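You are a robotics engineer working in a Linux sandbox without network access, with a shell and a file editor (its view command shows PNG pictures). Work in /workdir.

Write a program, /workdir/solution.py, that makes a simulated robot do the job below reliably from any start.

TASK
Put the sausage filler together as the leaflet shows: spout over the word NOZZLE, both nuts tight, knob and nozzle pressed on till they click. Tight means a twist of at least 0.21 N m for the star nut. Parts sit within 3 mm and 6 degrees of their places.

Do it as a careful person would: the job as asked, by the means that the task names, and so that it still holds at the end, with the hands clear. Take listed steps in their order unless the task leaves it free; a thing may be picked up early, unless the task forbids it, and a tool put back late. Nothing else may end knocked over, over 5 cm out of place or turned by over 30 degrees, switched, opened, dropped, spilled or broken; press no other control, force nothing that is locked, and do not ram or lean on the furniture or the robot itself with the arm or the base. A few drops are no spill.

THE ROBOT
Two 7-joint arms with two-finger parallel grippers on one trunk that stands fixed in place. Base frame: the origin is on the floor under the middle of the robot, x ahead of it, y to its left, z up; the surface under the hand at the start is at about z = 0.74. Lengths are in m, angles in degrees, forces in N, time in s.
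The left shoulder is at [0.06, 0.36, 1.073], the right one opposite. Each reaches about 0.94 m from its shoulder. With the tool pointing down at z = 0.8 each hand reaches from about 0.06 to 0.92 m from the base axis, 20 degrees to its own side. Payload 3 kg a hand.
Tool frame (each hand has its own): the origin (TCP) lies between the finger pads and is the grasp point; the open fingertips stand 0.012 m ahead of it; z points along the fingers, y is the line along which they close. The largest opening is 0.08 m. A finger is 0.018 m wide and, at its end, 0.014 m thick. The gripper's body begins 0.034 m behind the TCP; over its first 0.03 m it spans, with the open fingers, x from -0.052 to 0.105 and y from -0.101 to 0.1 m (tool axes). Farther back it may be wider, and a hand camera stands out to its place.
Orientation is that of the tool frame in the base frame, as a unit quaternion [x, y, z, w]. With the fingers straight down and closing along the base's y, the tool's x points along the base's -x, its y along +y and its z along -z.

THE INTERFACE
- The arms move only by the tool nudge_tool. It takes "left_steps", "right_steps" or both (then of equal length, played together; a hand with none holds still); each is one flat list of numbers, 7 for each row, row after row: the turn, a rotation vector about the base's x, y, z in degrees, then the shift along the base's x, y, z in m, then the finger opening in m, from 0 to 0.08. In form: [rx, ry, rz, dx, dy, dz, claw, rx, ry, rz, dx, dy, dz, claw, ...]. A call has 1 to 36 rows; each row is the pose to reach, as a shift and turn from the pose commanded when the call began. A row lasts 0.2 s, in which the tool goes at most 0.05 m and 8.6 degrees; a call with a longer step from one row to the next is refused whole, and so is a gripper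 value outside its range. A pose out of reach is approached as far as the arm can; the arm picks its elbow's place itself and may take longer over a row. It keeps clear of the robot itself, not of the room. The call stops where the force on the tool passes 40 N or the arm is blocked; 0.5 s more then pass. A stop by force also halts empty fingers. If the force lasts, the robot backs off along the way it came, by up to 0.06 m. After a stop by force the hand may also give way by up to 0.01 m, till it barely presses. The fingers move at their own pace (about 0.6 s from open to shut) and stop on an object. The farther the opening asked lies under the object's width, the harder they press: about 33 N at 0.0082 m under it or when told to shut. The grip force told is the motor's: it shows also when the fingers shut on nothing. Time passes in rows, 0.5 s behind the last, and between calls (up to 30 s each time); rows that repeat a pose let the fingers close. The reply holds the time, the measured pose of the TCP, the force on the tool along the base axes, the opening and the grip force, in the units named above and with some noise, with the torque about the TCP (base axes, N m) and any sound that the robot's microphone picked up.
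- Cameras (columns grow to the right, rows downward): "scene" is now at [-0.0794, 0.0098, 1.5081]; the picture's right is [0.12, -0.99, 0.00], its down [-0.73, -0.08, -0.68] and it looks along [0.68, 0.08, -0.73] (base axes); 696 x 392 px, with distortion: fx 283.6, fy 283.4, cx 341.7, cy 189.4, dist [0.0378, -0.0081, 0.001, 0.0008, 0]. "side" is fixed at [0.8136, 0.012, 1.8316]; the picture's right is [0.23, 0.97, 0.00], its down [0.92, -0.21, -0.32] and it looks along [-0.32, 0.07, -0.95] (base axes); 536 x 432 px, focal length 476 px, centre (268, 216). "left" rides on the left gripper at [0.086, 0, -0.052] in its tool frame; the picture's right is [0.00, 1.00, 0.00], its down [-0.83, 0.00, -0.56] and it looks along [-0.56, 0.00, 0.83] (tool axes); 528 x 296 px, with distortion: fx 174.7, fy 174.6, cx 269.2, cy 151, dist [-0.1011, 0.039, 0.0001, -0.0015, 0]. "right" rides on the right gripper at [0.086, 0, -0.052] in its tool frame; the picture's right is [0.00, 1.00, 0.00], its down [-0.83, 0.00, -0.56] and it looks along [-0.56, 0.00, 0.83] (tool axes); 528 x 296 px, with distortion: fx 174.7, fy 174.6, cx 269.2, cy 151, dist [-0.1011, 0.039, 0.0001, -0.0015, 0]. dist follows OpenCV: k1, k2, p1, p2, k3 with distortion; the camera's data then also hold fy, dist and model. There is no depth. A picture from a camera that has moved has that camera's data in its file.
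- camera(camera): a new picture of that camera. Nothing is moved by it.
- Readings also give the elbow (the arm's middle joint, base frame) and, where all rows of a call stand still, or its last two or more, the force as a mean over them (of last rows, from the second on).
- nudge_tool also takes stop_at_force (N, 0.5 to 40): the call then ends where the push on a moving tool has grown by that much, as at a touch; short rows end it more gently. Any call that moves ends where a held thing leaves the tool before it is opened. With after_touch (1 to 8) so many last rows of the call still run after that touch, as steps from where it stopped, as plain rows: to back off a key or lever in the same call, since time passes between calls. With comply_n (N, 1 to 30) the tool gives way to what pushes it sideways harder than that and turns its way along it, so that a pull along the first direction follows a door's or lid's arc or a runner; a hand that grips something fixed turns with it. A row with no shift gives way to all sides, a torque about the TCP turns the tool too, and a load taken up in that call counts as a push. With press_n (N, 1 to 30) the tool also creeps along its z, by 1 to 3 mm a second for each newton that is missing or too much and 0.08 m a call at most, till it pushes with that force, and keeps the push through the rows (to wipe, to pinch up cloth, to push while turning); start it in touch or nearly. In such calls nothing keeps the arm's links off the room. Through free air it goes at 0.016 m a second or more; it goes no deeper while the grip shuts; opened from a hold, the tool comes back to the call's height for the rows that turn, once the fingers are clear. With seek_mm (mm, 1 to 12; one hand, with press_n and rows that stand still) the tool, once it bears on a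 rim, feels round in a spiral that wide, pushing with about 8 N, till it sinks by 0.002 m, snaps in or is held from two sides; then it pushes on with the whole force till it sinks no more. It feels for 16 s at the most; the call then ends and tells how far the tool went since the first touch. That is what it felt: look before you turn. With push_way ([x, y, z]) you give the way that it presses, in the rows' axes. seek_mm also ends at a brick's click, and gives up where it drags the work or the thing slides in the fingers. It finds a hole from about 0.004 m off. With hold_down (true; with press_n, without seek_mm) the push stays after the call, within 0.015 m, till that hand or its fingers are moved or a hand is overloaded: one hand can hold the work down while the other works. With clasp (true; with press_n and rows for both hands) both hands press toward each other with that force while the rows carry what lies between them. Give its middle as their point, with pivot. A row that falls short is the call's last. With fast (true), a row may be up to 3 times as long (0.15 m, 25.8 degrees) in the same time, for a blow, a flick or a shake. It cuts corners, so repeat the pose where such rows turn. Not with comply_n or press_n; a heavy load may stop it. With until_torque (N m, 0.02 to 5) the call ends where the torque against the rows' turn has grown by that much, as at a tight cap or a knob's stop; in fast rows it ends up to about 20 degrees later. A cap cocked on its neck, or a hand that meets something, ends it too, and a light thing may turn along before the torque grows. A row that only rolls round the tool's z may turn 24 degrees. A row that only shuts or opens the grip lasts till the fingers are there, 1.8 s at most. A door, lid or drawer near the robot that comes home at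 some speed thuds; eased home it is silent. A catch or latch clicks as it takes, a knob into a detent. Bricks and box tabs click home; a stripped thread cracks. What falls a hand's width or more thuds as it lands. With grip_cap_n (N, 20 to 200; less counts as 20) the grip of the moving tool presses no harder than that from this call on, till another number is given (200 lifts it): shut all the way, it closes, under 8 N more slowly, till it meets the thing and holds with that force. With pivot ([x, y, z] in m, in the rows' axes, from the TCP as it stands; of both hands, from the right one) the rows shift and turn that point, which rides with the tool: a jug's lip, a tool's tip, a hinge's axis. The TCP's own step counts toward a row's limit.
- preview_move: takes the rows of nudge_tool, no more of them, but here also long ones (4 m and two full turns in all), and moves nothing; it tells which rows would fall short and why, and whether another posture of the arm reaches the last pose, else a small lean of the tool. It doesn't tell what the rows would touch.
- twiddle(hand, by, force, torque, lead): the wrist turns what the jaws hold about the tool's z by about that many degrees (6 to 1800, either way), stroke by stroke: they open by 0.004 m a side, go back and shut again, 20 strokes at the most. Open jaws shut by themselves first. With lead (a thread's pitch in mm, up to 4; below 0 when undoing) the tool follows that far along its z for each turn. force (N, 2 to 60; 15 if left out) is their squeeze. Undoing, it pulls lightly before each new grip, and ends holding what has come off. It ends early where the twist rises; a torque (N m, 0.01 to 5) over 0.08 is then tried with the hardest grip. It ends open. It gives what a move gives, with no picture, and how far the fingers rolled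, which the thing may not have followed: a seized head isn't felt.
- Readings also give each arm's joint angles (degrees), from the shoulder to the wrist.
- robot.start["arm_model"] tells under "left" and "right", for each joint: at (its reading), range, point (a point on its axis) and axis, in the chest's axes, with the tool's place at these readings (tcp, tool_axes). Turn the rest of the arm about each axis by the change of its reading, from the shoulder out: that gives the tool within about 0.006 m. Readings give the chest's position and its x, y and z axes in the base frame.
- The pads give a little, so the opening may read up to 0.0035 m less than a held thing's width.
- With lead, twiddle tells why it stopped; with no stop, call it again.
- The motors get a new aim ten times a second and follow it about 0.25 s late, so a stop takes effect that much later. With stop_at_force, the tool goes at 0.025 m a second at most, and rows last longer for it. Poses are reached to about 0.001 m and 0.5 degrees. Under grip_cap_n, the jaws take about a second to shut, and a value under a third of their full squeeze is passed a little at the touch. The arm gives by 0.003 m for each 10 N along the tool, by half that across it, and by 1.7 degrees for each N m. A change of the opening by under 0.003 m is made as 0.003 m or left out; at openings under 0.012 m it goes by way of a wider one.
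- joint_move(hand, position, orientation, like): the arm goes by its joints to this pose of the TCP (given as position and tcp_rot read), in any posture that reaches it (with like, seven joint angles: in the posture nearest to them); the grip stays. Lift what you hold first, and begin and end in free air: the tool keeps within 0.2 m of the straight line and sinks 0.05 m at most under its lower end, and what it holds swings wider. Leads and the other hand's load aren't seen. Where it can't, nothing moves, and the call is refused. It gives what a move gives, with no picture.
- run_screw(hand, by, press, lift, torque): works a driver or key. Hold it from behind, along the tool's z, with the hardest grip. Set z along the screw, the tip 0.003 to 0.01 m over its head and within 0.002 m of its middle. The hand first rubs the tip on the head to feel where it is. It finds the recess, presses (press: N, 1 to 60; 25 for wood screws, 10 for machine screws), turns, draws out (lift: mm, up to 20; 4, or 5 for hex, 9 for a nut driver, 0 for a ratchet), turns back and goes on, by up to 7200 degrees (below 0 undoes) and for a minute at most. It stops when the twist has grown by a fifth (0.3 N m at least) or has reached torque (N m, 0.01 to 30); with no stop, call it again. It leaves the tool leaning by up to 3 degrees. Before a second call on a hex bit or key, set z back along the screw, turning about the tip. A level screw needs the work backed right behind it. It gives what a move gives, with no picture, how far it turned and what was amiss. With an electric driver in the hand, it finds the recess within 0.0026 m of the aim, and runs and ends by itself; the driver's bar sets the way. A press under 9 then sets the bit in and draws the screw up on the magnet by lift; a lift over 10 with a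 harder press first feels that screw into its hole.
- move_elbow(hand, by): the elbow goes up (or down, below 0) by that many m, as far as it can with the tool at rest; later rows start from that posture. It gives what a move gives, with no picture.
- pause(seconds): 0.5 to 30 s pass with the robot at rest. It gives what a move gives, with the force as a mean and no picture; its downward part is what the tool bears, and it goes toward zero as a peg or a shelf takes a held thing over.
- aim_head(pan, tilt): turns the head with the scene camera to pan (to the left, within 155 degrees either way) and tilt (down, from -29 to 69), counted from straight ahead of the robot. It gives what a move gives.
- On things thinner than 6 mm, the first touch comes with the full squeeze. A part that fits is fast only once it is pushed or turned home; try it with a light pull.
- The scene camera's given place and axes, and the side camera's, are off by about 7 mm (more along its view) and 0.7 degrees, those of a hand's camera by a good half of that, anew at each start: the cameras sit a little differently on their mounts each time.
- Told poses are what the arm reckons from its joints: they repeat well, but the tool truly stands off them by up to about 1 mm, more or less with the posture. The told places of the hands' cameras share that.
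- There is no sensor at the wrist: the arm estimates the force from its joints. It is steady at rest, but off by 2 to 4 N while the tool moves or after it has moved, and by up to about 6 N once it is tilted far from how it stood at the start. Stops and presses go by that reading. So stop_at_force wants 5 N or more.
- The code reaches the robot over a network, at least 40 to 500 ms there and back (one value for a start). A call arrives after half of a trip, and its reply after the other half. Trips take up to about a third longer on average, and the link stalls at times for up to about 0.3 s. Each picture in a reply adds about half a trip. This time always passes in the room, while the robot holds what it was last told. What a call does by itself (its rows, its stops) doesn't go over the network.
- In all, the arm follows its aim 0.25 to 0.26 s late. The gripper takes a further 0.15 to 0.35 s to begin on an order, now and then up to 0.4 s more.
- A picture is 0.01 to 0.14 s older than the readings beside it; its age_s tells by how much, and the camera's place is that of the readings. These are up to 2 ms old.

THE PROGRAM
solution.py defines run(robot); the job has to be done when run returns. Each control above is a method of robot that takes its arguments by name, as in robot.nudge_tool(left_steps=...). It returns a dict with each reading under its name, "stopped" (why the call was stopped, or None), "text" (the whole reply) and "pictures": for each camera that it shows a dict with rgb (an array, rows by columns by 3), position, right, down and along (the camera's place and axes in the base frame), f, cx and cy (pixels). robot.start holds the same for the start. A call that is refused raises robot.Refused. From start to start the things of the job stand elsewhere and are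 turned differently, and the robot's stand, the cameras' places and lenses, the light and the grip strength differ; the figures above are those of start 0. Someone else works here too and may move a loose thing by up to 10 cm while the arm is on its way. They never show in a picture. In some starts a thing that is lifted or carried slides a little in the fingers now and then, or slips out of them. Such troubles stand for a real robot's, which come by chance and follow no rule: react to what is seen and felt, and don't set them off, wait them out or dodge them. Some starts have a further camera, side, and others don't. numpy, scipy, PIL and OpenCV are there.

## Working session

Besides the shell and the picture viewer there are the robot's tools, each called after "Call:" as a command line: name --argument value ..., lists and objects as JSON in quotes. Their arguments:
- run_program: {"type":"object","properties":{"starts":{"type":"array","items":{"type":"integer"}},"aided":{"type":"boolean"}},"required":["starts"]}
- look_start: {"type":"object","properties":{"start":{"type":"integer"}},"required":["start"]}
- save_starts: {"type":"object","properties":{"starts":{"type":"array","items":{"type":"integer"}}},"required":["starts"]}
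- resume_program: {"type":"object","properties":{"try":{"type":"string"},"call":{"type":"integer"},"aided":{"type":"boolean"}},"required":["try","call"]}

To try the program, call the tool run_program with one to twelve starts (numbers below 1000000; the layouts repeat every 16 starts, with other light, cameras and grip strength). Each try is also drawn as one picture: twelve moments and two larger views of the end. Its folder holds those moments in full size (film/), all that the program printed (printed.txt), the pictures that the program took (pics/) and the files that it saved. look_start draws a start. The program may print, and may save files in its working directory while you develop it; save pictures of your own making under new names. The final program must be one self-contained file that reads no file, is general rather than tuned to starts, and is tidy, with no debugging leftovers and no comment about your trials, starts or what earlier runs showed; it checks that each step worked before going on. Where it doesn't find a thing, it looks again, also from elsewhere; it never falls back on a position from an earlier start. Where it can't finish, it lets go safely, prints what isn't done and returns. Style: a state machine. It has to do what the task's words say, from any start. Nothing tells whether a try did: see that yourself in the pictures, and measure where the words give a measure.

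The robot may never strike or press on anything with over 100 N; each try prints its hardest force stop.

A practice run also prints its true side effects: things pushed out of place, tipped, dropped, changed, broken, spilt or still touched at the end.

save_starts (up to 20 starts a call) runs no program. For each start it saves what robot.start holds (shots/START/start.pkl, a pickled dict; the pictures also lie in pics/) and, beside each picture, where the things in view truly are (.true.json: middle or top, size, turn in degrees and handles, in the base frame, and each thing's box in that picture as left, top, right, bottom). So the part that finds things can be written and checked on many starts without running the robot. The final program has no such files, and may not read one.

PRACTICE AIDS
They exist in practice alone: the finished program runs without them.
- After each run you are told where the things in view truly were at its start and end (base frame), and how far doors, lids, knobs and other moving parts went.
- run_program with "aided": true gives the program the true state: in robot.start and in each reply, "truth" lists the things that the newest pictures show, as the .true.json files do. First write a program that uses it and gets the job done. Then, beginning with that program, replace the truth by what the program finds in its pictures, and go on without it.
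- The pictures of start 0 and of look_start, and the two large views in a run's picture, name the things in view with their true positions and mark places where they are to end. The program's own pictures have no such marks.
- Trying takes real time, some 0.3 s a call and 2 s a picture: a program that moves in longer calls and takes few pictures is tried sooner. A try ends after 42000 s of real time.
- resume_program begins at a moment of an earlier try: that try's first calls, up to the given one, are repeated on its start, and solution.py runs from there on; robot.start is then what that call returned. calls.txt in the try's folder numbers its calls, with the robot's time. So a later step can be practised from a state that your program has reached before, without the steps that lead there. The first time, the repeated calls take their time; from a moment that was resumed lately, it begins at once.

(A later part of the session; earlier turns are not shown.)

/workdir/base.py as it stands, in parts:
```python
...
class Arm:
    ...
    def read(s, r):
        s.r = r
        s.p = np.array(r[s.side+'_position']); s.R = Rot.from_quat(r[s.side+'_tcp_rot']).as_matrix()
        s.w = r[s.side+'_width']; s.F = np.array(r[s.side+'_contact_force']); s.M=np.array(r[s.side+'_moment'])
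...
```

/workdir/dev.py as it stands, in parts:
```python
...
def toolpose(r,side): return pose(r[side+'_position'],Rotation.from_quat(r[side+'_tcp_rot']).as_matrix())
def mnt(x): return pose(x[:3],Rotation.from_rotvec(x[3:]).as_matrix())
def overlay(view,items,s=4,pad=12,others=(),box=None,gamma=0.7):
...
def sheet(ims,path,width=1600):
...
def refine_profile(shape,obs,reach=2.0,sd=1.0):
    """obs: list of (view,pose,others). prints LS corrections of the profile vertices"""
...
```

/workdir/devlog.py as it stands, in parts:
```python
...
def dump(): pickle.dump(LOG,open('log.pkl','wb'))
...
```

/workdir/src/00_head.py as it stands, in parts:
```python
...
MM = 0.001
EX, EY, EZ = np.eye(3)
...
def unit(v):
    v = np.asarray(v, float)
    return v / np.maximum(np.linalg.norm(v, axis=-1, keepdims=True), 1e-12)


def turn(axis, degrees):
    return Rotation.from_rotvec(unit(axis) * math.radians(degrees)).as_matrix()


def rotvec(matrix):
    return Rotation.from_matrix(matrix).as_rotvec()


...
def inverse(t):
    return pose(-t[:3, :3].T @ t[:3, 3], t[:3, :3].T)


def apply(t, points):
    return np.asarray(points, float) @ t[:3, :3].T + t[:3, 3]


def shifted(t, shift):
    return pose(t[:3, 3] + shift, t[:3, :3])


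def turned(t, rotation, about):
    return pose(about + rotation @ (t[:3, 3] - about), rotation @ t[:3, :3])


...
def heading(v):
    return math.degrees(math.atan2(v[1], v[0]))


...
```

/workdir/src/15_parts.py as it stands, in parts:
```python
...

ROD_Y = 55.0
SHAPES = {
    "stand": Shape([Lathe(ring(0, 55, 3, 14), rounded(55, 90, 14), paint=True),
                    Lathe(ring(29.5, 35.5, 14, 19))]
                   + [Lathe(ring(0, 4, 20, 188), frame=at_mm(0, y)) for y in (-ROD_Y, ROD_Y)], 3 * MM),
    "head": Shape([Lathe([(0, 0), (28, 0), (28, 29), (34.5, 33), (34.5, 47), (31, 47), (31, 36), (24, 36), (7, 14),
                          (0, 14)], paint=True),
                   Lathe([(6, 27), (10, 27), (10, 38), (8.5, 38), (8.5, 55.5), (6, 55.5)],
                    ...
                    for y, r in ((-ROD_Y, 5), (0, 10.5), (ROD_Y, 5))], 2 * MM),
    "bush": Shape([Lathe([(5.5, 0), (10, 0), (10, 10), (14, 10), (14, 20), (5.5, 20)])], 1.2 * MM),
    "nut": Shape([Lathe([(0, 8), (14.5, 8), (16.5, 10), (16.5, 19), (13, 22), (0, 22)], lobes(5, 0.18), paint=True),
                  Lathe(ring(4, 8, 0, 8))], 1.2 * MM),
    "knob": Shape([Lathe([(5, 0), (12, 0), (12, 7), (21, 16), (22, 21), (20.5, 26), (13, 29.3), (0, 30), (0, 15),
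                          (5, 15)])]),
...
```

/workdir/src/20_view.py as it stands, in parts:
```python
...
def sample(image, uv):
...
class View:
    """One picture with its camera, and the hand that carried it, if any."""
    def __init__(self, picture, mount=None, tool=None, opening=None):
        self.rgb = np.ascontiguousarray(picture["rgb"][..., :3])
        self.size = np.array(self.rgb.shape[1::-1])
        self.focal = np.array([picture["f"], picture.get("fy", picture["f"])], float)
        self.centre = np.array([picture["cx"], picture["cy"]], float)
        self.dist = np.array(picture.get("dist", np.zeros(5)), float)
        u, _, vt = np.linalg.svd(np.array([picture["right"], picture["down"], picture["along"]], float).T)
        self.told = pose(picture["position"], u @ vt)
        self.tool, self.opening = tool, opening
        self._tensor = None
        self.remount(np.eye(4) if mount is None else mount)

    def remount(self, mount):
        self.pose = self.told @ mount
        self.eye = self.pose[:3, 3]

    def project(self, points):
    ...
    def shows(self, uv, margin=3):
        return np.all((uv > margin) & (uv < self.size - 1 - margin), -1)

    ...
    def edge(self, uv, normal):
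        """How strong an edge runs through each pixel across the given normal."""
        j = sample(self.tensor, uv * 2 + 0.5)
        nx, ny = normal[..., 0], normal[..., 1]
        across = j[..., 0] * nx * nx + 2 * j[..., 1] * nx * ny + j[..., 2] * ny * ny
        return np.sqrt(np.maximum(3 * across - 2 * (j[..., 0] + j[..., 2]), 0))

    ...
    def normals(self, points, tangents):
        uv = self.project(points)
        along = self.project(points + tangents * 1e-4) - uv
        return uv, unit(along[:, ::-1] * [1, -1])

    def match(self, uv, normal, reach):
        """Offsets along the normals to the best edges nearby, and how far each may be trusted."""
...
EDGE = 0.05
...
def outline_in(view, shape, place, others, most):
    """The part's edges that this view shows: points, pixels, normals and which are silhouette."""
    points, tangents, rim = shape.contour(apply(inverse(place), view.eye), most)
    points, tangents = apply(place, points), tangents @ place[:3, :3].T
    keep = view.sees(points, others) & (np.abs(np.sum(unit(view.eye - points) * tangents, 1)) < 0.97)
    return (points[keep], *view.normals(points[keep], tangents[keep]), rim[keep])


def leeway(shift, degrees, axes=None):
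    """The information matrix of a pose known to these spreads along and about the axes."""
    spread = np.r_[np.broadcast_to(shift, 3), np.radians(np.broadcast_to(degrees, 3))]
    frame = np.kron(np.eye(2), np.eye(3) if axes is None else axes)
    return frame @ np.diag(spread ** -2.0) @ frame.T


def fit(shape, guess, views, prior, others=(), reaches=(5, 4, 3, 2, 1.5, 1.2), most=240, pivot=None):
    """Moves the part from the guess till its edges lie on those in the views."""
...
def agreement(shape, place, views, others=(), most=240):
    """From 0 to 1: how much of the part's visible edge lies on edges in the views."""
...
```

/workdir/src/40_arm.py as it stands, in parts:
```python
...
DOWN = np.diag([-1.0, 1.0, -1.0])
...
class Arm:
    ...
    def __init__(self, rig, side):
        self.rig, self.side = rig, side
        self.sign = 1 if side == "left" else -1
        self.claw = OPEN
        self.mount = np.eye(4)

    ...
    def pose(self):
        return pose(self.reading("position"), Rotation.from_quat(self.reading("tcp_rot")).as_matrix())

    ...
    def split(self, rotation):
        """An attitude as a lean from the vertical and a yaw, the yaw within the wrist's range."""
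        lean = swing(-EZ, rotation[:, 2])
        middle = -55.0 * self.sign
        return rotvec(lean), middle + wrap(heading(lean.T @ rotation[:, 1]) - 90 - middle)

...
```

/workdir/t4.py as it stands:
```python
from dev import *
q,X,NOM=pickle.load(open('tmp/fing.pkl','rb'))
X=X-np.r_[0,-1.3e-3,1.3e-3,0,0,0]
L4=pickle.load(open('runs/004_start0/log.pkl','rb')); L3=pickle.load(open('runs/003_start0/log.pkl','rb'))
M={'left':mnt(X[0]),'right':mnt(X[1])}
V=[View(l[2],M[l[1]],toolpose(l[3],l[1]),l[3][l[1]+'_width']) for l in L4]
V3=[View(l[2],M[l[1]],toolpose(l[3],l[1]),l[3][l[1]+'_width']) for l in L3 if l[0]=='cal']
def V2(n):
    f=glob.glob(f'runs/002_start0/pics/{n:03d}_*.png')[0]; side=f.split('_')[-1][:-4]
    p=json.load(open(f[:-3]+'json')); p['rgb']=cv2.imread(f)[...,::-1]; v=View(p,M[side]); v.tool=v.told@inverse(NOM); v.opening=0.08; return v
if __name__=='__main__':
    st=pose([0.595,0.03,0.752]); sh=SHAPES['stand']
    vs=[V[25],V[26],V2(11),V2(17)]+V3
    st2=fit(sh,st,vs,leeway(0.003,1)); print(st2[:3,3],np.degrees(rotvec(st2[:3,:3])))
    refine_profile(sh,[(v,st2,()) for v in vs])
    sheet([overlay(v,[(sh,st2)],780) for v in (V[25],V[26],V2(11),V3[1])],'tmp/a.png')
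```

View /workdir/tmp/b.png

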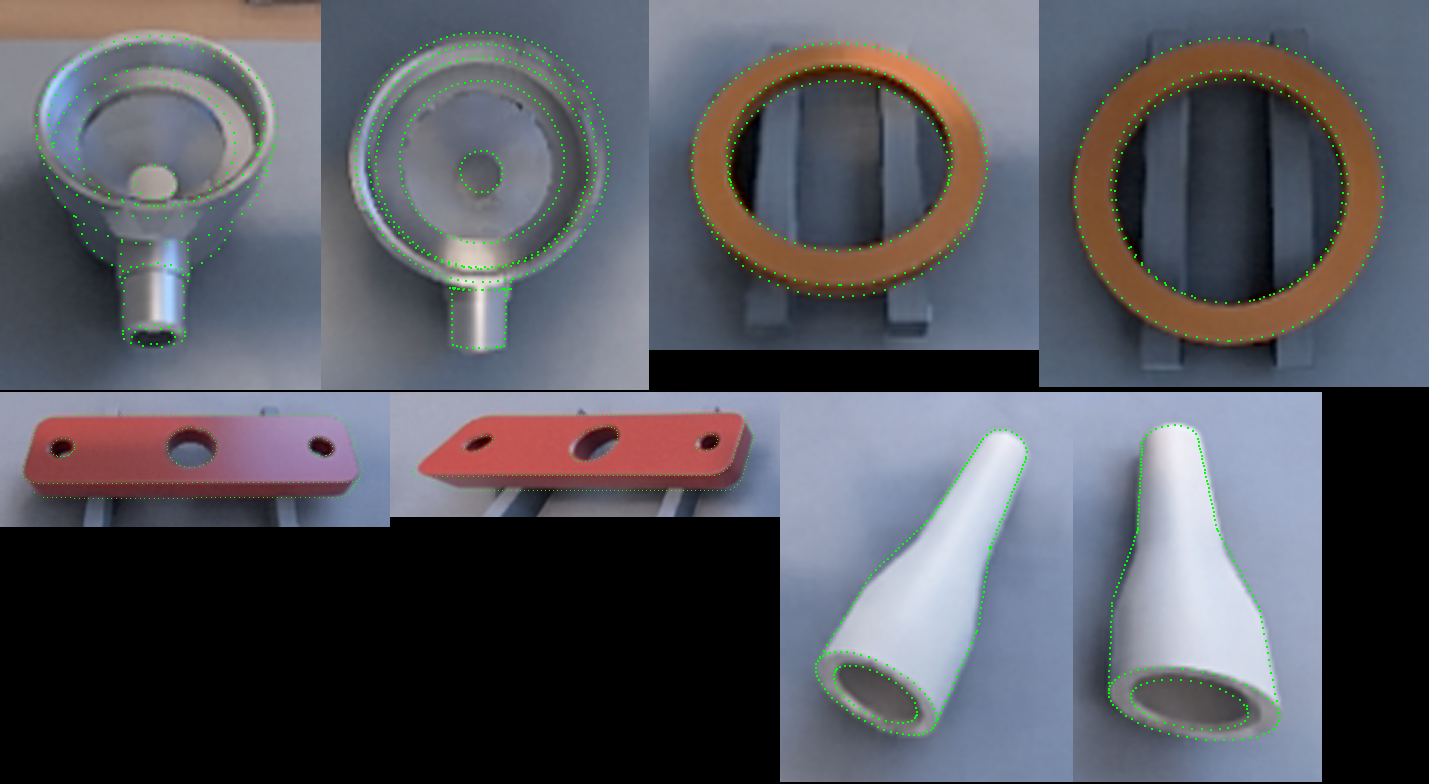

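```bash
cd /workdir; sed -i 's/ring(0, 55, 3, 14)/ring(0, 54.6, 3, 14)/; s/ring(29.5, 35.5, 14, 19)/ring(29.8, 35.2, 14, 19)/; s/ring(0, 4, 20, 188)/ring(0, 3.9, 20, 188)/' src/15_parts.py
cat > t3.py <<'E'
from dev import *
FEDGES=[('B','A',6),('B','C',14),('C','D',6),('C','E',3),('E','F',14),('F','G',16),('I','J',4)]
def finger_pts(q,w):
    yb,zb,yc,ye,yf,zf,yg,zt,zi,xg,X=q*MM
    P=dict(A=(X,0.002,zb),B=(X,yb,zb),C=(X,yc,zt),D=(X,0.002,zt),E=(X,ye,zt),F=(X,yf,zf),G=(xg,yg,-0.022),I=(-X,0.003,zi),J=(-X,0.008,zi))
    pts=[];tan=[];ids=[]
    for k,(a,b,n) in enumerate(FEDGES):
        a,b=np.array(P[a]),np.array(P[b])
        for s in (1,-1):
            t=np.linspace(0.15,0.85,n)[:,None]
            pts.append((a+(b-a)*t+[0,w/2,0])*[1,s,1]); tan.append(np.tile(unit(b-a)*[1,s,1],(len(t),1))); ids+= [k]*len(t)
    return np.vstack(pts),np.vstack(tan),np.array(ids)
sets=pickle.load(open('tmp/sets.pkl','rb')); _,X,NOM=pickle.load(open('tmp/fing.pkl','rb'))
data=[];ST=[]
for s,side,x in sets:
    L=pickle.load(open(f'runs/005_start{s}/log.pkl','rb'))
    data.append([View(l['pic'],None,l['tool'],l['opening']) for l in L if l['side']==side])
    c=[t for t in json.load(open(f'shots/{s}/pics/000_scene.true.json'))['things'] if 'stand' in t['name']][0]['centre']; ST.append(pose([c[0],c[1],0.752]))
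q=np.array([9.3,-3.07,9.3,14.27,14.38,-1.44,26.5,12,-3,10.26,8.8]); nq=11
def proj(v,q,x):
    v.remount(NOM@mnt(x)) if False else None
    v.pose=NOM@mnt(x); v.eye=v.pose[:3,3]
    p,t,ids=finger_pts(q,v.opening); return v.normals(p,t)+(ids,)
sd=np.r_[3e-3,3e-3,5e-3,np.radians([0.3,0.3,0.3])]; sh=SHAPES['stand']
for reach in (4,3,2,1.5,1.5,1.5,1.2,1.2):
    H=np.zeros((nq+6*len(data),)*2); g=np.zeros(len(H)); st=[]
    for k,d in enumerate(data):
        for v in d:
            uv,n,ids=proj(v,q,X[k]); m,tr=v.match(uv,n,reach); tr=tr*v.shows(uv)
            J=np.zeros((len(uv),nq+6))
            for i in range(nq): e=np.zeros(nq); e[i]=0.01; J[:,i]=np.sum((proj(v,q+e,X[k])[0]-uv)*n,1)/0.01
            for i in range(6): e=np.zeros(6); e[i]=1e-5; J[:,nq+i]=np.sum((proj(v,q,X[k]+e)[0]-uv)*n,1)/1e-5
            w=tr/(1+(m/(0.35*reach))**2); idx=np.r_[0:nq,nq+6*k:nq+6+6*k]
            H[np.ix_(idx,idx)]+=J.T*w@J; g[idx]+=J.T*w@m; st.append(np.c_[ids,m,tr])
            v.remount(mnt(X[k])); P,uv,n,rim=outline_in(v,sh,ST[k],(),300)
            if len(P)<10: continue
            m,tr=v.match(uv,n,reach); J=np.zeros((len(uv),6))
            for i in range(6): e=np.zeros(6); e[i]=1e-5; v.remount(mnt(X[k]+e)); J[:,i]=np.sum((v.project(P)-uv)*n,1)/1e-5
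            w=0.3*tr/(1+(m/(0.35*reach))**2); idx=idx[nq:]
            H[np.ix_(idx,idx)]+=J.T*w@J; g[idx]+=J.T*w@m; st.append(np.c_[np.full(len(m),7),m,tr])
        i=np.arange(nq+6*k,nq+6+6*k); H[i,i]+=sd**-2; g[i]-=X[k]/sd**2
    H[range(nq),range(nq)]+=0.05
    dx=np.linalg.solve(H,g); q=q+dx[:nq]; X=X+dx[nq:].reshape(-1,6)
print('yb,zb,yc,ye,yf,zf,yg,zt,zi,xg,X',q); st=np.vstack(st)
for i in range(8): a=st[st[:,0]==i]; print(i,len(a),'tr',a[:,2].mean().round(2),'mean',np.average(a[:,1],weights=a[:,2]).round(2),'sd',np.sqrt(np.average(a[:,1]**2,weights=a[:,2])).round(2))
sc=[1e3]*3+[57.3]*3; X0=np.array([x for _,_,x in sets])
print((X*sc).round(2)[:2]); print('mean diff to epi',((X-X0)*sc).mean(0),'\nmean X',(X*sc).mean(0),(X*sc).std(0))
obs=[];E=[]
for k,d in enumerate(data):
    for v in d: v.remount(mnt(X[k])); obs.append((v,ST[k],()))
    E.append([(fit(sh,ST[k],[v],leeway([.003,.003,1e-5],0.01),reaches=(2,1.5,1.2))[:2,3]-ST[k][:2,3])*1e3 for v in d])
E=np.array(E); print('per view err left',E[0::2].mean(0).round(2).tolist(),'right',E[1::2].mean(0).round(2).tolist(),'sd',E.std(0).mean())
refine_profile(sh,obs[::3]); pickle.dump((q,X,NOM),open('tmp/fing2.pkl','wb'))
E
python3 t3.py
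```

```text
yb,zb,yc,ye,yf,zf,yg,zt,zi,xg,X [ 9.4042 -4.4027  9.2533 14.2862 14.4036 -2.8052 25.6867 10.6073 -4.8347  9.7799  8.3332]
0 1152 tr 0.37 mean 0.09 sd 0.31
1 2688 tr 0.77 mean 0.04 sd 0.2
2 1152 tr 0.73 mean 0.06 sd 0.31
3 576 tr 0.43 mean -0.06 sd 0.5
4 2688 tr 0.51 mean 0.04 sd 0.36
5 3072 tr 0.53 mean 0.05 sd 0.31
6 768 tr 0.67 mean -0.09 sd 0.24
7 22785 tr 0.52 mean 0.05 sd 0.57
[[ 0.28 -2.96 -0.28 -0.19  0.12 -0.21]
 [ 0.13 -3.1   6.67  0.04  0.36  0.01]]
mean diff to epi [-0.7723 -0.5393  0.4751 -0.0279  0.1185  0.0126] 
mean X [-0.1065  0.0438  3.0467 -0.0554  0.1817  0.0211] [2.2148 2.3058 4.9314 0.2387 0.2488 0.1928]
per view err left [[0.14, -0.38], [0.01, 0.06], [0.21, -0.22], [-0.11, 0.04], [-0.34, 0.0], [0.2, 0.06]] right [[0.15, 0.18], [-0.25, -0.63], [0.29, -0.5], [0.1, -0.39], [-0.08, -0.56], [0.01, -0.32]] sd 0.5782305987327547
    (-0.0?,3.0?) (53.6,2.2) (54.7,13.7) (-0.4,14.8)
    (29.5?,14.0?) (35.1,14.1) (34.6,18.6) (30.4,18.8)
    (0.0?,20.0?) (3.4,19.6?) (3.9,187.9?) (-0.0?,188.0?)
    (0.0?,20.0?) (3.5,19.7?) (3.6,187.6?) (0.0?,188.0?)
```

```bash
cd /workdir; sed -i 's/self.centre = np.array(\[picture\["cx"\], picture\["cy"\]\], float)/self.centre = np.array([picture["cx"], picture["cy"]], float) - 0.5/' src/20_view.py
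python3 - <<'E'
s=open('t3.py').read()
s=s.replace("q=np.array([9.3,-3.07,9.3,14.27,14.38,-1.44,26.5,12,-3,10.26,8.8]); nq=11","q,X,_=pickle.load(open('tmp/fing2.pkl','rb')); nq=11; X=np.c_[X-[0,0,0,-0.0028,0.0028,0],np.zeros(16)]\nfor d in data:\n    for v in d: v.f0=v.focal.copy()")
s=s.replace("    v.remount(NOM@mnt(x)) if False else None\n","    v.focal=v.f0*(1+x[6]); x=x[:6]\n")
s=s.replace("np.radians([0.3,0.3,0.3])]","np.radians([0.3,0.3,0.3]),FS]").replace("from dev import *","from dev import *\nFS=float(sys.argv[1])\ndef rem(v,x): v.focal=v.f0*(1+x[6]); v.remount(mnt(x[:6]))")
s=s.replace("v.remount(mnt(X[k]+e))","rem(v,X[k]+e)").replace("v.remount(mnt(X[k]))","rem(v,X[k])")
for a,b in (("6*len","7*len"),("nq+6))","nq+7))"),("range(6): e=np.zeros(6)","range(7): e=np.zeros(7)"),("nq+6*k:nq+6+6*k","nq+7*k:nq+7+7*k"),("(len(uv),6)","(len(uv),7)"),("nq+6*k,nq+6+6*k","nq+7*k,nq+7+7*k"),("reshape(-1,6)","reshape(-1,7)"),("[57.3]*3;","[57.3]*3+[100];"),("np.array([x for _,_,x in sets])","np.array([np.r_[x,0] for _,_,x in sets])"),("open('tmp/fing2.pkl','wb')","open(f'tmp/fing3_{FS}.pkl','wb')"),("(4,3,2,1.5,1.5,1.5,1.2,1.2)","(2,2,1.5,1.5,1.5,1.2,1.2)")): s=s.replace(a,b)
s=s.replace("print((X*sc).round(2)[:2]);","print((X*sc).round(2)[:,6]);").replace("refine_profile(sh,obs[::3]);","")
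open('t3b.py','w').write(s)
E
python3 t3b.py 0.02 & python3 t3b.py 1e-06 > tmp/o; wait; cat tmp/o
```

```text
  File "/workdir/t3b.py", line 57
    pickle.dump((q,X,NOM),open(f'tmp/fing3_{FS}.pkl','wb'))
IndentationError: unexpected indent
  File "/workdir/t3b.py", line 57
    pickle.dump((q,X,NOM),open(f'tmp/fing3_{FS}.pkl','wb'))
IndentationError: unexpected indent
```

```bash
cd /workdir; sed -i 's/^ pickle.dump/pickle.dump/' t3b.py; export OMP_NUM_THREADS=1; python3 t3b.py 0.02 | grep -v "^[0-6] " & python3 t3b.py 1e-06 | grep -v "^[0-6] "> tmp/o; wait; cat tmp/o
```

```text
yb,zb,yc,ye,yf,zf,yg,zt,zi,xg,X [ 9.4199 -4.4106  9.2611 14.2938 14.4147 -2.8069 25.6983 10.5909 -4.5091 10.1527  8.6842]
7 22834 tr 0.52 mean 0.06 sd 0.56
[ 0.57 -0.46  0.91 -0.07  0.34 -0.62 -0.44  0.27  0.83  0.13  0.23  0.07 -0.35  0.22  0.93 -0.42]
mean diff to epi [-0.7897 -0.9606  0.089   0.0563 -0.0154  0.0323  0.134 ] 
mean X [-0.1239 -0.3775  2.6607  0.0288  0.0477  0.0408  0.134 ] [2.2764 2.2942 4.9299 0.2378 0.2188 0.1913 0.4883]
per view err left [[0.09, -0.3], [-0.24, 0.0], [0.2, 0.18], [0.0, 0.02], [-0.37, 0.12], [0.39, 0.25]] right [[0.22, 0.11], [-0.1, -0.12], [0.26, -0.22], [-0.04, -0.31], [-0.04, -0.43], [0.02, -0.04]] sd 0.46296131411173264
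yb,zb,yc,ye,yf,zf,yg,zt,zi,xg,X [ 9.4153 -4.0686  9.2583 14.2931 14.4113 -2.4684 25.8897 10.9201 -4.283  10.0834  8.5779]
7 22845 tr 0.52 mean 0.07 sd 0.57
[ 0. -0.  0. -0.  0. -0. -0.  0.  0. -0.  0. -0. -0.  0.  0. -0.]
mean diff to epi [-0.85   -1.0974  0.5678  0.0302  0.018   0.0246  0.    ] 
mean X [-0.1841 -0.5142  3.1394  0.0027  0.0812  0.0331  0.    ] [2.2158 2.2975 4.9351 0.2441 0.2483 0.1907 0.    ]
per view err left [[0.16, -0.54], [-0.24, -0.14], [0.52, -0.25], [0.04, 0.07], [-0.32, 0.18], [0.26, 0.25]] right [[0.2, -0.06], [-0.08, -0.55], [-0.04, -0.31], [-0.08, -0.25], [-0.09, -0.33], [0.16, -0.02]] sd 0.5707659640564424
```

```bash
cd /workdir; python3 - <<'E'
s=open('src/20_view.py').read()
s=s.replace('''        self.focal = np.array([picture["f"], picture.get("fy", picture["f"])], float)\n''','''        self.told_focal = np.array([picture["f"], picture.get("fy", picture["f"])], float)\n''')
s=s.replace("self.remount(np.eye(4) if mount is None else mount)","self.remount(np.zeros(7) if mount is None else mount)")
s=s.replace('''        self.pose = self.told @ mount
''','''        """Corrects the told camera by a shift and a turn in its own axes and a share of its focal length."""
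        self.pose = self.told @ pose(mount[:3], Rotation.from_rotvec(mount[3:6]).as_matrix())
        self.focal = self.told_focal * (1 + mount[6])
''')
open('src/20_view.py','w').write(s)
s=open('src/40_arm.py').read().replace("self.mount = np.eye(4)","self.mount = np.zeros(7)"); open('src/40_arm.py','w').write(s)
s=open('t4.py').read().replace("fing.pkl","fing3_0.02.pkl").replace("X=X-np.r_[0,-1.3e-3,1.3e-3,0,0,0]\n","").replace("mnt(X[0])","X[0]").replace("mnt(X[1])","X[1]"); open('t4.py','w').write(s)
E
cat > t6.py <<'E'
from t4 import *
def show(p): return f"{(p[:3,3]*1e3).round(1)} {np.degrees(rotvec(p[:3,:3])).round(1)}"
ims=[]
T={'knob':(0,pose([0.614,-0.391,0.752]),[0.614,-0.391,0.778],DOWN,[V2(20),V2(22)]),
'nut':(3,pose([0.471,-0.075,0.752],turn(EZ,-2)),[0.471,-0.075,0.774],turn(EZ,88)@DOWN,[V2(17),V2(24),V2(27)]),
'bush':(11,pose([0.455,0.078,0.752]),[0.455,0.078,0.775],DOWN,[V2(17),V2(15)]),
'head':(14,pose([0.6095,0.25,0.752]),[0.599,0.25,0.797],DOWN,[V2(11),V2(15)]),
'barrel':(17,pose([0.562,0.452,0.752]),[0.562,0.452,0.85],DOWN,[]),
'plunger':(20,pose([0.673,0.441,0.752]),[0.673,0.441,0.915],DOWN,[V2(11)])}
for n,(i,p,tp,tr,vs) in T.items():
    if len(sys.argv)>1 and n not in sys.argv: continue
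    sh=SHAPES[n]; inh=inverse(pose(tp,tr))@p; own=V[i+1]
    w=fit(sh,own.tool@inh,[V[i],own],leeway(0.002,[1,1,10]))
    print(n,show(inh),'->',show(inverse(own.tool)@w)); obs=[(V[i],w,()),(own,w,())]
    ims+=[overlay(v,[(sh,w)],300,pad=5) for v in (V[i],own)]
    if vs:
        p2=fit(sh,p,vs+V3,leeway([0.002,0.002,0.0005],[0.1,0.1,10])); print('   on board',show(p),'->',show(p2)); obs+=[(v,p2,()) for v in vs]
        ims+=[overlay(vs[0],[(sh,p2)],300,pad=5)]
    refine_profile(sh,obs)
sheet(ims,'tmp/b.png',1560)
E
python3 t6.py
```

```text
knob [ 0.  0. 26.] [  0. 180.   0.] -> [ 0.  -0.5 26.2] [  3.  178.6  -0.1]
   on board [ 614. -391.  752.] [0. 0. 0.] -> [ 613.8 -391.1  751.4] [-0.  -0.   0.2]
    (5.0?,-0.5) (11.9,-0.2) (12.3?,6.7?) (21.4,15.8?) (22.0,20.9?) (20.5,26.1) (13.0?,29.2) (-0.0?,30.0?) (0.0?,15.0?) (5.0?,15.0?)
nut [ 0.  0. 22.] [ 127.3 -127.3   -0. ] -> [ 1.3  0.2 22.8] [ 141.7 -110.4   -0.2]
   on board [471. -75. 752.] [ 0.  0. -2.] -> [471.5 -75.7 752. ] [  0.    0.  -18.7]
    (-0.0?,8.0?) (14.4,7.7) (16.8,9.6) (16.4,19.2) (13.2,21.9) (-0.0?,22.0?)
    (3.9?,-0.2) (8.1,-0.0) (7.7?,8.0?) (4.0?,8.0?)
bush [ 0.  0. 23.] [  0. 180.   0.] -> [-0.6  0.3 23.5] [ -1.6 179.7   0.1]
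   on board [455.  78. 752.] [0. 0. 0.] -> [455.4  77.4 750.8] [-0.  -0.   7.5]
    (5.4?,-0.3) (9.6,0.1) (9.9?,10.3?) (14.0,10.0) (14.0,19.9) (5.3,19.9)
head [-10.5   0.   45. ] [  0. 180.   0.] -> [-9.9  0.9 44. ] [ -0.3 180.   -0.6]
   on board [609.5 250.  752. ] [0. 0. 0.] -> [610.1 248.5 750. ] [-0.1  0.  -1. ]
    (-0.0?,0.0?) (28.4,0.3) (27.9,28.8) (34.3,32.6) (34.3,47.1) (31.1,47.0) (30.8,35.2) (23.8,36.3) (7.1,13.6?) (-0.0?,14.0?)
    (6.0?,27.0?) (9.6,27.1?) (10.1,38.1?) (8.3,38.4?) (8.6,55.4) (6.2,56.0)
barrel [ 0.  0. 98.] [  0. 180.   0.] -> [ 0.6  1.4 99. ] [  -1.2 -179.7    0. ]
    (27.0?,-0.0?) (29.9,-0.1?) (29.9,105.0) (27.0,105.0)
plunger [  0.   0. 163.] [  0. 180.   0.] -> [ -0.8   1.8 164.5] [   3.2 -179.8    0.5]
   on board [673. 441. 752.] [0. 0. 0.] -> [673.  440.1 751.9] [-0.  -0.1  1.5]
    (0.0?,0.0?) (25.9,-0.0) (26.0,14.1) (-0.0?,14.0?)
    (0.0?,14.0?) (4.7,13.9?) (5.1,167.0?) (-0.0?,167.0?)
```

View /workdir/tmp/b.png

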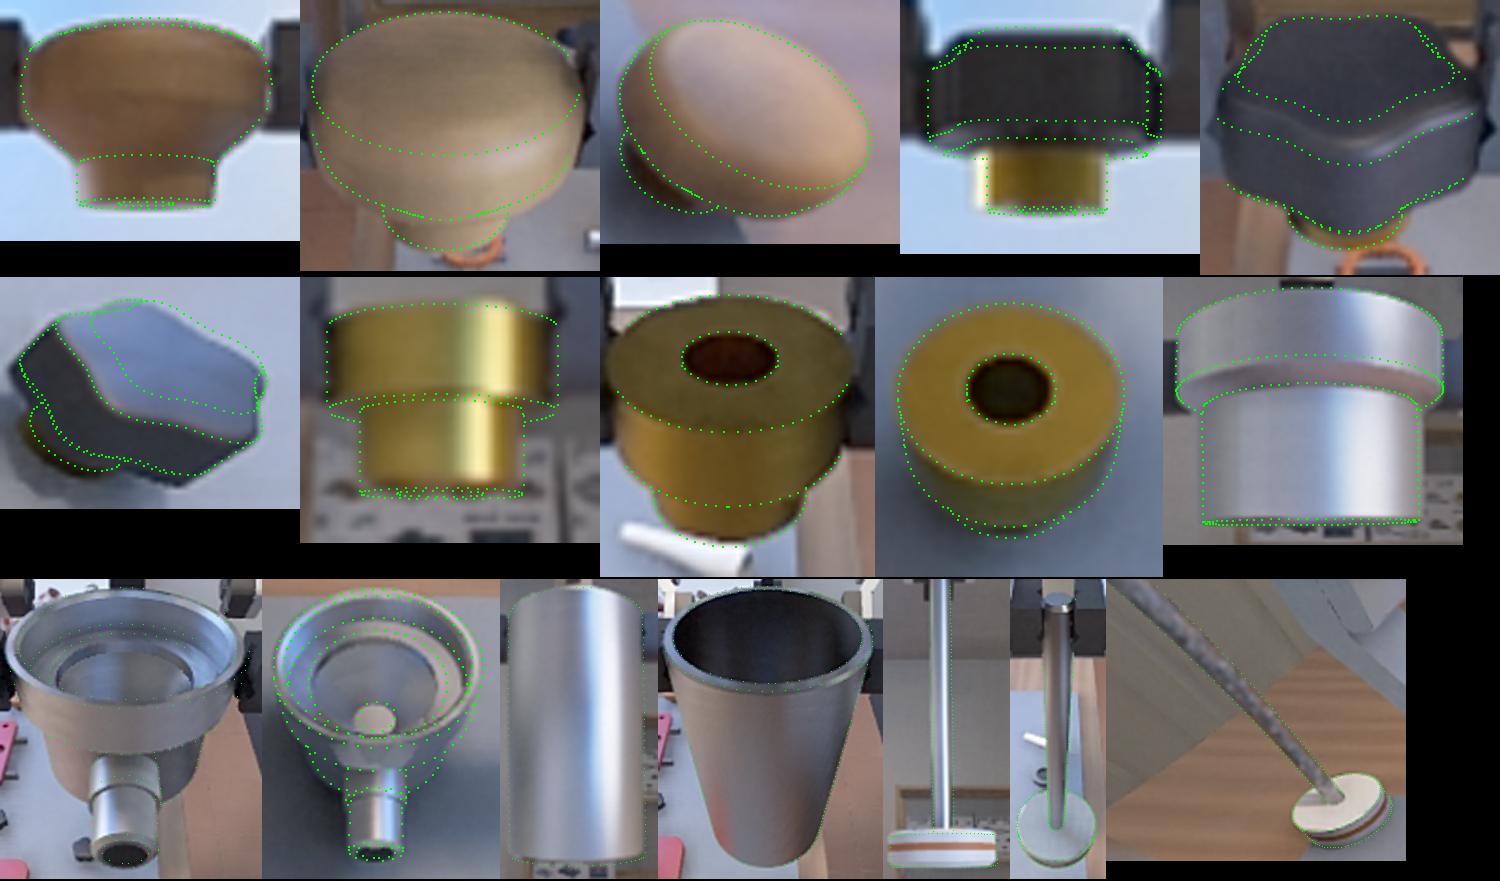

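```bash
cd /workdir; python3 - <<'E'
s=open('src/15_parts.py').read()
s=s.replace("""[(0, 0), (28, 0), (28, 29), (34.5, 33), (34.5, 47), (31, 47), (31, 36), (24, 36), (7, 14),
                          (0, 14)]""","""[(0, 0), (28.3, 0), (28.3, 29), (34.4, 32.6), (34.4, 47), (32.4, 47), (30.7, 44), (30.7, 33),
                          (23, 33), (23, 30), (7, 14), (0, 14)]""")
s=s.replace("[(0, 8), (14.5, 8), (16.5, 10), (16.5, 19), (13, 22), (0, 22)]","[(0, 8), (14.5, 8), (16.7, 10), (16.7, 20.3), (15, 22), (0, 22)]")
s=s.replace("(21, 16), (22, 21), (20.5, 26), (13, 29.3), (0, 30)","(20.3, 14.5), (22, 18.5), (22, 22.5), (20.5, 25.8), (17, 28), (11, 29.5), (0, 30)")
s=s.replace("[(5.5, 0), (10, 0), (10, 10), (14, 10), (14, 20), (5.5, 20)]","[(5.4, 0), (9.7, 0), (9.9, 10), (14, 10), (14, 20), (5.4, 20)]")
open('src/15_parts.py','w').write(s)
E
sed -i 's/turn(EZ,-2))/turn(EZ,-20))/; s/\[V2(11),V2(15)\]),$/[V2(11),V2(15)]),/' t6.py; python3 t6.py head nut knob
cat > src/25_calib.py <<'E'
# ---------------------------------------------------------------- calibration

FINGER_EDGES = [((8.7, 8.3, -4.45), (8.7, 3.1, -4.45), 6), ((8.7, 9.38, -2.2), (8.7, 9.28, 8.3), 14),
                ((8.7, 13.5, 10.6), (8.7, 3.1, 10.6), 9), ((8.7, 14.31, 8.6), (8.7, 14.4, -0.8), 14),
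                ((8.9, 16.1, -5.7), (9.9, 24.0, -19.1), 16), ((-8.7, 3.7, -4.45), (-8.7, 7.3, -4.45), 4)]
MOUNT_SPREAD = np.array([3 * MM, 3 * MM, 6 * MM, 0.005, 0.005, 0.005, 0.006])


def finger_edges(view):
    """The fingers' sharp edges, as points and tangents in the base frame."""
    points, tangents = [], []
    for a, b, count in FINGER_EDGES:
        for mirror in ([1, 1, 1], [1, -1, 1]):
            points.append((np.linspace(a, b, count) * MM + EY * view.opening / 2) * mirror)
            tangents.append(np.tile(unit(np.subtract(b, a)) * mirror, (count, 1)))
    return apply(view.tool, np.vstack(points)), np.vstack(tangents) @ view.tool[:3, :3].T


def lattice(*spans):
    """All combinations from (reach, step) spans about zero."""
    axes = [np.arange(-round(reach / step), round(reach / step) + 1) * step for reach, step in spans]
    return np.stack(np.meshgrid(*axes, indexing="ij"), -1).reshape(-1, len(axes))


def edge_votes(view, points, normal, shifts):
    """For each shift of the points, the edge strength that they collect."""
    strength = view.edge(view.project(points + shifts[:, None]), normal)
    return (strength / (strength + EDGE)).sum(1)


def rough_mount(views):
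    """The camera's shift on its mount, from where the fingers show."""
    shifts = lattice((9 * MM, 0.9 * MM), (9 * MM, 0.9 * MM), (17 * MM, 1.7 * MM))
    votes = np.zeros(len(shifts))
    for view in views:
        points, tangents = (x[::2] for x in finger_edges(view))
        votes += edge_votes(view, points, view.normals(points, tangents)[1], -shifts @ view.pose[:3, :3].T)
    return np.r_[shifts[votes.argmax()], np.zeros(4)]


def calibrate(groups, mounts, stand):
    """Fits the hand cameras' mounts and the stand's place together, to the fingers' and the stand's edges."""
    mounts = np.array(mounts)
    count = mounts.size + 4
    for reach in (4, 3, 2, 2, 1.5, 1.5, 1.2):
        spread = np.r_[np.tile(MOUNT_SPREAD, len(groups)), 0.05, 0.05, 0.05, 0.5]
        normal_matrix = np.diag(spread ** -2.0)
        pull = -np.r_[mounts.ravel(), np.zeros(4)] / spread ** 2
        for k, views in enumerate(groups):
            for view in views:
                view.remount(mounts[k])
                fingers, tangents = finger_edges(view)
                uv, normal = view.normals(fingers, tangents)
                points, stand_uv, stand_normal, _ = outline_in(view, SHAPES["stand"], stand, (), 300)
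                points, uv, normal = np.vstack([fingers, points]), np.vstack([uv, stand_uv]), np.vstack([normal, stand_normal])
                on_stand = np.arange(len(points)) >= len(fingers)
                miss, trust = view.match(uv, normal, reach)
                weight = trust * view.shows(uv) * np.where(on_stand, 0.3, 1.0) / (1 + (miss / (0.35 * reach)) ** 2)
                rows = np.zeros((len(points), count))
                for i, move in enumerate((EX, EY, EZ, np.cross(EZ, points - stand[:3, 3]))):
                    rows[:, i - 4] = np.sum((view.project(points + 1e-5 * move) - uv) * normal, 1) * 1e5 * on_stand
                for i, change in enumerate(np.eye(7) * 1e-5):
                    view.remount(mounts[k] + change)
                    rows[:, 7 * k + i] = np.sum((view.project(points) - uv) * normal, 1) * 1e5
                normal_matrix += rows.T * weight @ rows
                pull += rows.T * weight @ miss
        step = np.linalg.solve(normal_matrix, pull)
        mounts = mounts + step[:-4].reshape(mounts.shape)
        stand = pose(stand[:3, 3] + step[-4:-1], turn(EZ, math.degrees(step[-1])) @ stand[:3, :3])
    for mount, views in zip(mounts, groups):
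        for view in views:
            view.remount(mount)
    return mounts, stand


def redness(rgb):
    r, g, b = cv2.split(rgb.astype(np.float32))
    return (np.clip((r / (g + 8) - 1.35) / 0.3, 0, 1) * (b > 0.72 * g) * (r > 1.05 * b)).astype(np.float32)


def rough_stand(views, height):
    """Where a red plate of the stand's size lies at about this height, and how well it shows (0 to 1)."""
    cell = 3 * MM
    x, y = np.meshgrid(np.arange(0.15, 1.1, cell), np.arange(-0.7, 0.7, cell), indexing="ij")
    points = np.dstack([x, y, np.full_like(x, height)])
    red = np.sort([sample(redness(view.rgb), view.project(points)) for view in views], 0)[-2:].mean(0)
    u, v = lattice((0.135, cell), (0.135, cell)).T
    best = (-1.0, None)
    for yaw in range(-90, 90, 5):
        a, b = np.abs(np.c_[u, v, 0 * u] @ turn(EZ, yaw))[:, :2].T
        inner, outer = (a < 0.055) & (b < 0.09), (a < 0.075) & (b < 0.11)
        kernel = inner / inner.sum() - (outer & ~inner) / (outer & ~inner).sum()
        score = cv2.filter2D(red, -1, kernel.reshape(int(math.sqrt(len(u))), -1).astype(np.float32))
        i = np.unravel_index(score.argmax(), score.shape)
        if score[i] > best[0]:
            best = (float(score[i]), pose([x[i], y[i], height - PLATE_TOP], turn(EZ, yaw)))
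    return best


def search(shape, guess, views, shifts, yaws=(0,), others=(), most=90):
    """The best of the guess's shifted and turned copies, by the edge strength under their outlines."""
    best = (-1.0, guess)
    for yaw in yaws:
        place = turned(guess, turn(EZ, yaw), apply(guess, shape.middle))
        votes, count = np.zeros(len(shifts)), 5
        for view in views:
            points, _, normal, _ = outline_in(view, shape, place, others, most)
            if len(points):
                votes += edge_votes(view, points, normal, shifts)
                count += len(points)
        if votes.max() / count > best[0]:
            best = (votes.max() / count, shifted(place, shifts[votes.argmax()]))
    return best[1]


E
sed -i 's/^ROD_Y = 55.0/ROD_Y = 55.0\nPLATE_TOP = 14 * MM/' src/15_parts.py
cat > t7.py <<'E'
from dev import *
q,X,NOM=pickle.load(open('tmp/fing3_0.02.pkl','rb')); sc=[1e3]*3+[57.3]*3+[100]
for s in range(8):
    L=pickle.load(open(f'runs/005_start{s}/log.pkl','rb')); t0=time.time()
    G=[[View(l['pic'],None,l['tool'],l['opening']) for l in L if l['side']==side] for side in('left','right')]
    c=[t for t in json.load(open(f'shots/{s}/pics/000_scene.true.json'))['things'] if 'stand' in t['name']][0]['centre']; c[2]=0.752
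    P=pickle.load(open(f'shots/{s}/start.pkl','rb'))['pictures']
    sc0,st0=rough_stand([View(P[k]) for k in('scene','left','right')],0.766)
    M=[rough_mount(g[:3]) for g in G]
    for g,m in zip(G,M):
        for v in g: v.remount(m)
    vs=[g[i] for g in G for i in (3,4)]
    sc1,st=rough_stand(vs,0.766)
    st=search(SHAPES['stand'],st,vs,lattice((6*MM,2*MM),(6*MM,2*MM),(12*MM,3*MM)),(-4,-2,0,2,4))
    M,st=calibrate(G,M,st)
    print(s,round(sc0,2),((st0[:3,3]-c)*1e3).round(0),round(sc1,2),((st[:3,3]-c)*1e3).round(2),round(heading(st[:3,0]),2),'dM',np.abs((M-X[2*s:2*s+2])*sc).max(0).round(2),round(agreement(SHAPES['stand'],st,vs),2),round(time.time()-t0,1))
E
python3 t7.py
```

```text
knob [ 0.  0. 26.] [  0. 180.   0.] -> [ 0.5 -0.3 26.2] [  2.  179.2  -0.4]
   on board [ 614. -391.  752.] [0. 0. 0.] -> [ 613.8 -391.4  751.6] [-0.  -0.  -1.4]
    (5.0?,-0.5) (11.9,-0.3) (12.2?,6.9?) (20.8,14.3?) (22.1,18.2?) (21.9,22.5?) (20.4,26.0) (17.1?,28.0) (11.0?,29.5?) (0.0?,30.0?) (0.0?,15.0?) (5.0?,15.0?)
nut [ 0.  0. 22.] [ 145.6 -105.8    0. ] -> [ 1.4 -0.5 23.2] [ 144.9 -106.1   -0.2]
   on board [471. -75. 752.] [  0.   0. -20.] -> [471.3 -75.7 750.4] [ -0.    0.  -19.7]
    (0.0?,8.0?) (14.3,7.9) (16.7,9.8) (16.6,20.6) (15.3,21.8) (-0.0?,22.0?)
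    (3.9?,0.1) (8.3,0.1) (7.7?,8.0?) (4.0?,8.0?)
head [-10.5   0.   45. ] [  0. 180.   0.] -> [-10.7   1.3  44.7] [  -0.4 -179.5    0.2]
   on board [609.5 250.  752. ] [0. 0. 0.] -> [610.3 249.2 750.7] [ 0.  -0.  -0.3]
    (-0.0?,-0.0?) (28.6,0.0) (28.4,28.9) (34.3,32.3) (34.3,47.0) (32.2,47.1) (30.7,44.3?) (30.8,33.4) (22.7,33.4) (22.9,29.7) (7.1?,13.4?) (0.0?,14.0?)
    (6.0?,27.0?) (9.7,27.0?) (10.2,38.0?) (8.4,38.2?) (8.6,55.8) (6.1,56.3)
0 0.83 [2. 2. 0.] 0.87 [ 0.17 -0.49 -0.19] -0.06 dM [1.55 0.99 0.26 0.12 0.2  0.07 0.27] 0.57 1.2
1 0.69 [-6. -1.  0.] 0.87 [ 0.11 -0.27  0.69] -0.06 dM [0.85 0.59 1.13 0.06 0.11 0.06 0.78] 0.53 1.1
2 0.85 [-3.  0.  0.] 0.88 [-0.11 -0.51 -0.37] -0.12 dM [0.84 0.66 0.56 0.07 0.07 0.05 0.44] 0.51 1.1
3 0.76 [-2.  7.  0.] 0.87 [0.79 0.23 0.24] 0.04 dM [1.05 1.46 0.4  0.26 0.08 0.09 0.2 ] 0.55 1.1
4 0.72 [-3. -2.  0.] 0.87 [ 0.04 -0.76  0.83] 0.08 dM [0.63 0.52 0.91 0.03 0.03 0.09 0.72] 0.54 1.1
5 0.74 [1. 0. 0.] 0.86 [ 0.34 -0.06  0.3 ] 0.11 dM [0.61 0.83 0.81 0.19 0.07 0.11 0.1 ] 0.53 1.1
6 0.67 [0. 4. 0.] 0.87 [ 0.05  0.53 -0.18] 0.01 dM [0.81 0.89 0.34 0.11 0.1  0.06 0.16] 0.49 1.1
7 0.75 [-6. -4.  0.] 0.89 [-0.83  0.73 -0.65] 0.08 dM [0.91 1.11 0.68 0.22 0.08 0.07 0.62] 0.48 1.1
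```

View /workdir/tmp/b.png

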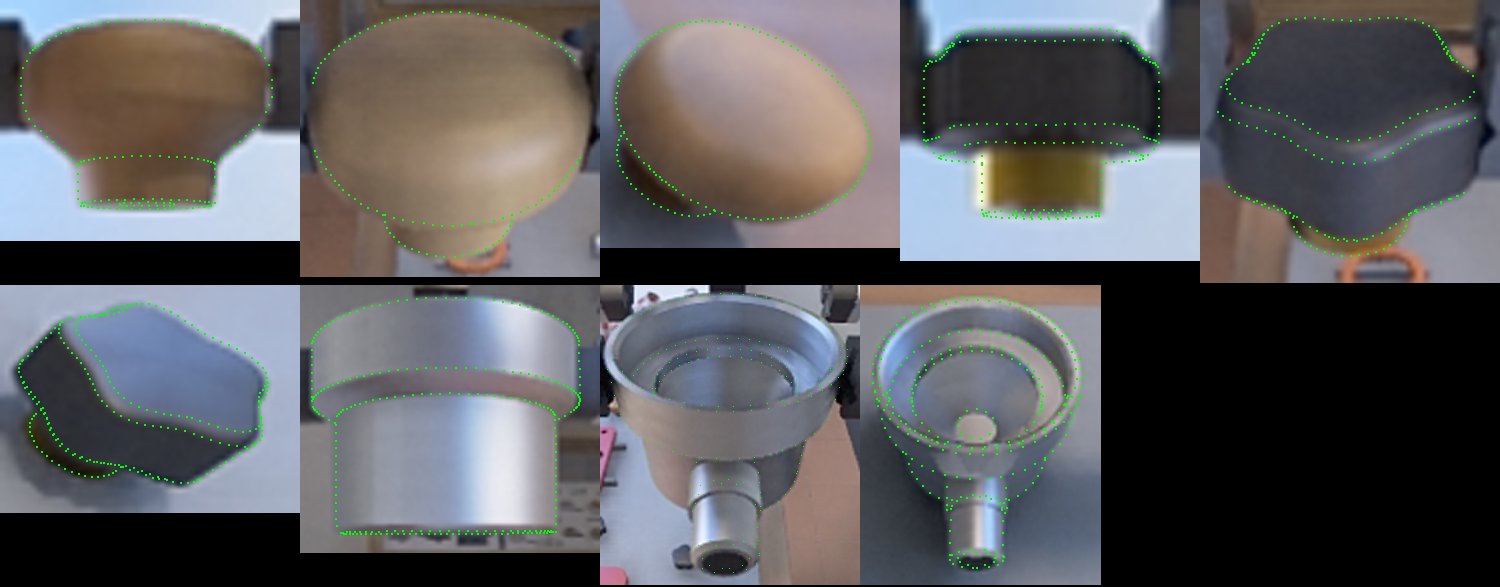

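```bash
cd /workdir; cat > t8.py <<'E'
from dev import *
C=[]
for s in range(16):
    P=pickle.load(open(f'shots/{s}/start.pkl','rb'))
    for side in('left','right'):
        c=inverse(toolpose(P,side))@View(P['pictures'][side]).told; C.append(np.r_[c[:3,3]*1e3,c[:3,2]])
    p=P['pictures']['left']; print(s,p['f'],p['cx'],p['cy'],p['dist'][:2],p['rgb'].shape[:2],end=' | ')
C=np.array(C); print('\n',C.mean(0),C.std(0))
NOM=pose([0.086,0,-0.052],np.array([[0,1,0],[-0.827,0,-0.5622],[-0.5622,0,0.827]]).T)
for s in (0,3):
  L=pickle.load(open(f'runs/005_start{s}/log.pkl','rb'))
  print([((View(l['pic']).told@inverse(NOM))[:3,3]*1e3-l['tool'][:3,3]*1e3).round(1).tolist() for l in L[1:]])
E
python3 t8.py; sed -n 4,9p runs/005_start0/log.txt
```

```text
0 174.7 269.2 151.0 [-0.1011  0.039 ] (296, 528) | 1 174.7 269.2 151.0 [-0.1011  0.039 ] (296, 528) | 2 174.7 269.2 151.0 [-0.1011  0.039 ] (296, 528) | 3 174.7 269.2 151.0 [-0.1011  0.039 ] (296, 528) | 4 174.7 269.2 151.0 [-0.1011  0.039 ] (296, 528) | 5 174.7 269.2 151.0 [-0.1011  0.039 ] (296, 528) | 6 174.7 269.2 151.0 [-0.1011  0.039 ] (296, 528) | 7 174.7 269.2 151.0 [-0.1011  0.039 ] (296, 528) | 8 174.7 269.2 151.0 [-0.1011  0.039 ] (296, 528) | 9 174.7 269.2 151.0 [-0.1011  0.039 ] (296, 528) | 10 174.7 269.2 151.0 [-0.1011  0.039 ] (296, 528) | 11 174.7 269.2 151.0 [-0.1011  0.039 ] (296, 528) | 12 174.7 269.2 151.0 [-0.1011  0.039 ] (296, 528) | 13 174.7 269.2 151.0 [-0.1011  0.039 ] (296, 528) | 14 174.7 269.2 151.0 [-0.1011  0.039 ] (296, 528) | 15 174.7 269.2 151.0 [-0.1011  0.039 ] (296, 528) | 
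 [ 86.519    0.0777 -51.9731  -0.5622  -0.0005   0.827 ] [0.6689 0.6286 0.2397 0.0008 0.0011 0.0006]
[[0.2, -0.0, 0.2], [0.7, -0.6, 0.2], [0.8, -0.1, 0.3], [0.6, 0.4, 0.2], [0.9, 0.1, 0.2], [0.7, -0.1, 0.2], [-0.3, -1.1, -0.3], [0.1, -1.1, -0.1], [0.1, -1.8, -0.2], [-0.0, -1.9, -0.0], [-0.4, -1.3, 0.1], [-0.4, -1.3, -0.3]]
[[-0.6, 1.1, 0.1], [-0.6, 0.4, 0.1], [-0.1, 1.5, 0.3], [-0.5, 1.2, 0.5], [-0.5, 0.9, 0.3], [-0.7, 1.0, 0.6], [0.9, 0.3, 0.2], [1.0, 0.4, -0.3], [1.5, -0.0, -0.5], [1.3, 0.0, 0.1], [1.0, 0.3, -0.3], [0.8, 0.4, -0.3]]
#4 t8.4 nudge_t l  p[0.5388, 0.3718, 1.0017] F[0.7, -0.9, -1.4] M[0.02, 0.29, 0.07] w0.0799 g0.0 
#5 camera left [1] 
#6 t11.3 nudge_t l  p[0.588, 0.3646, 0.999] F[0.6, 0.3, -0.7] M[-0.16, 0.22, -0.05] w0.0502 g0.0 
#7 camera left [2] 
#8 t16.3 nudge_t l  p[0.5028, 0.3486, 1.0] F[-0.2, 0.0, -1.6] M[0.06, 0.07, 0.01] w0.0201 g0.0 
#9 camera left [3] 
```

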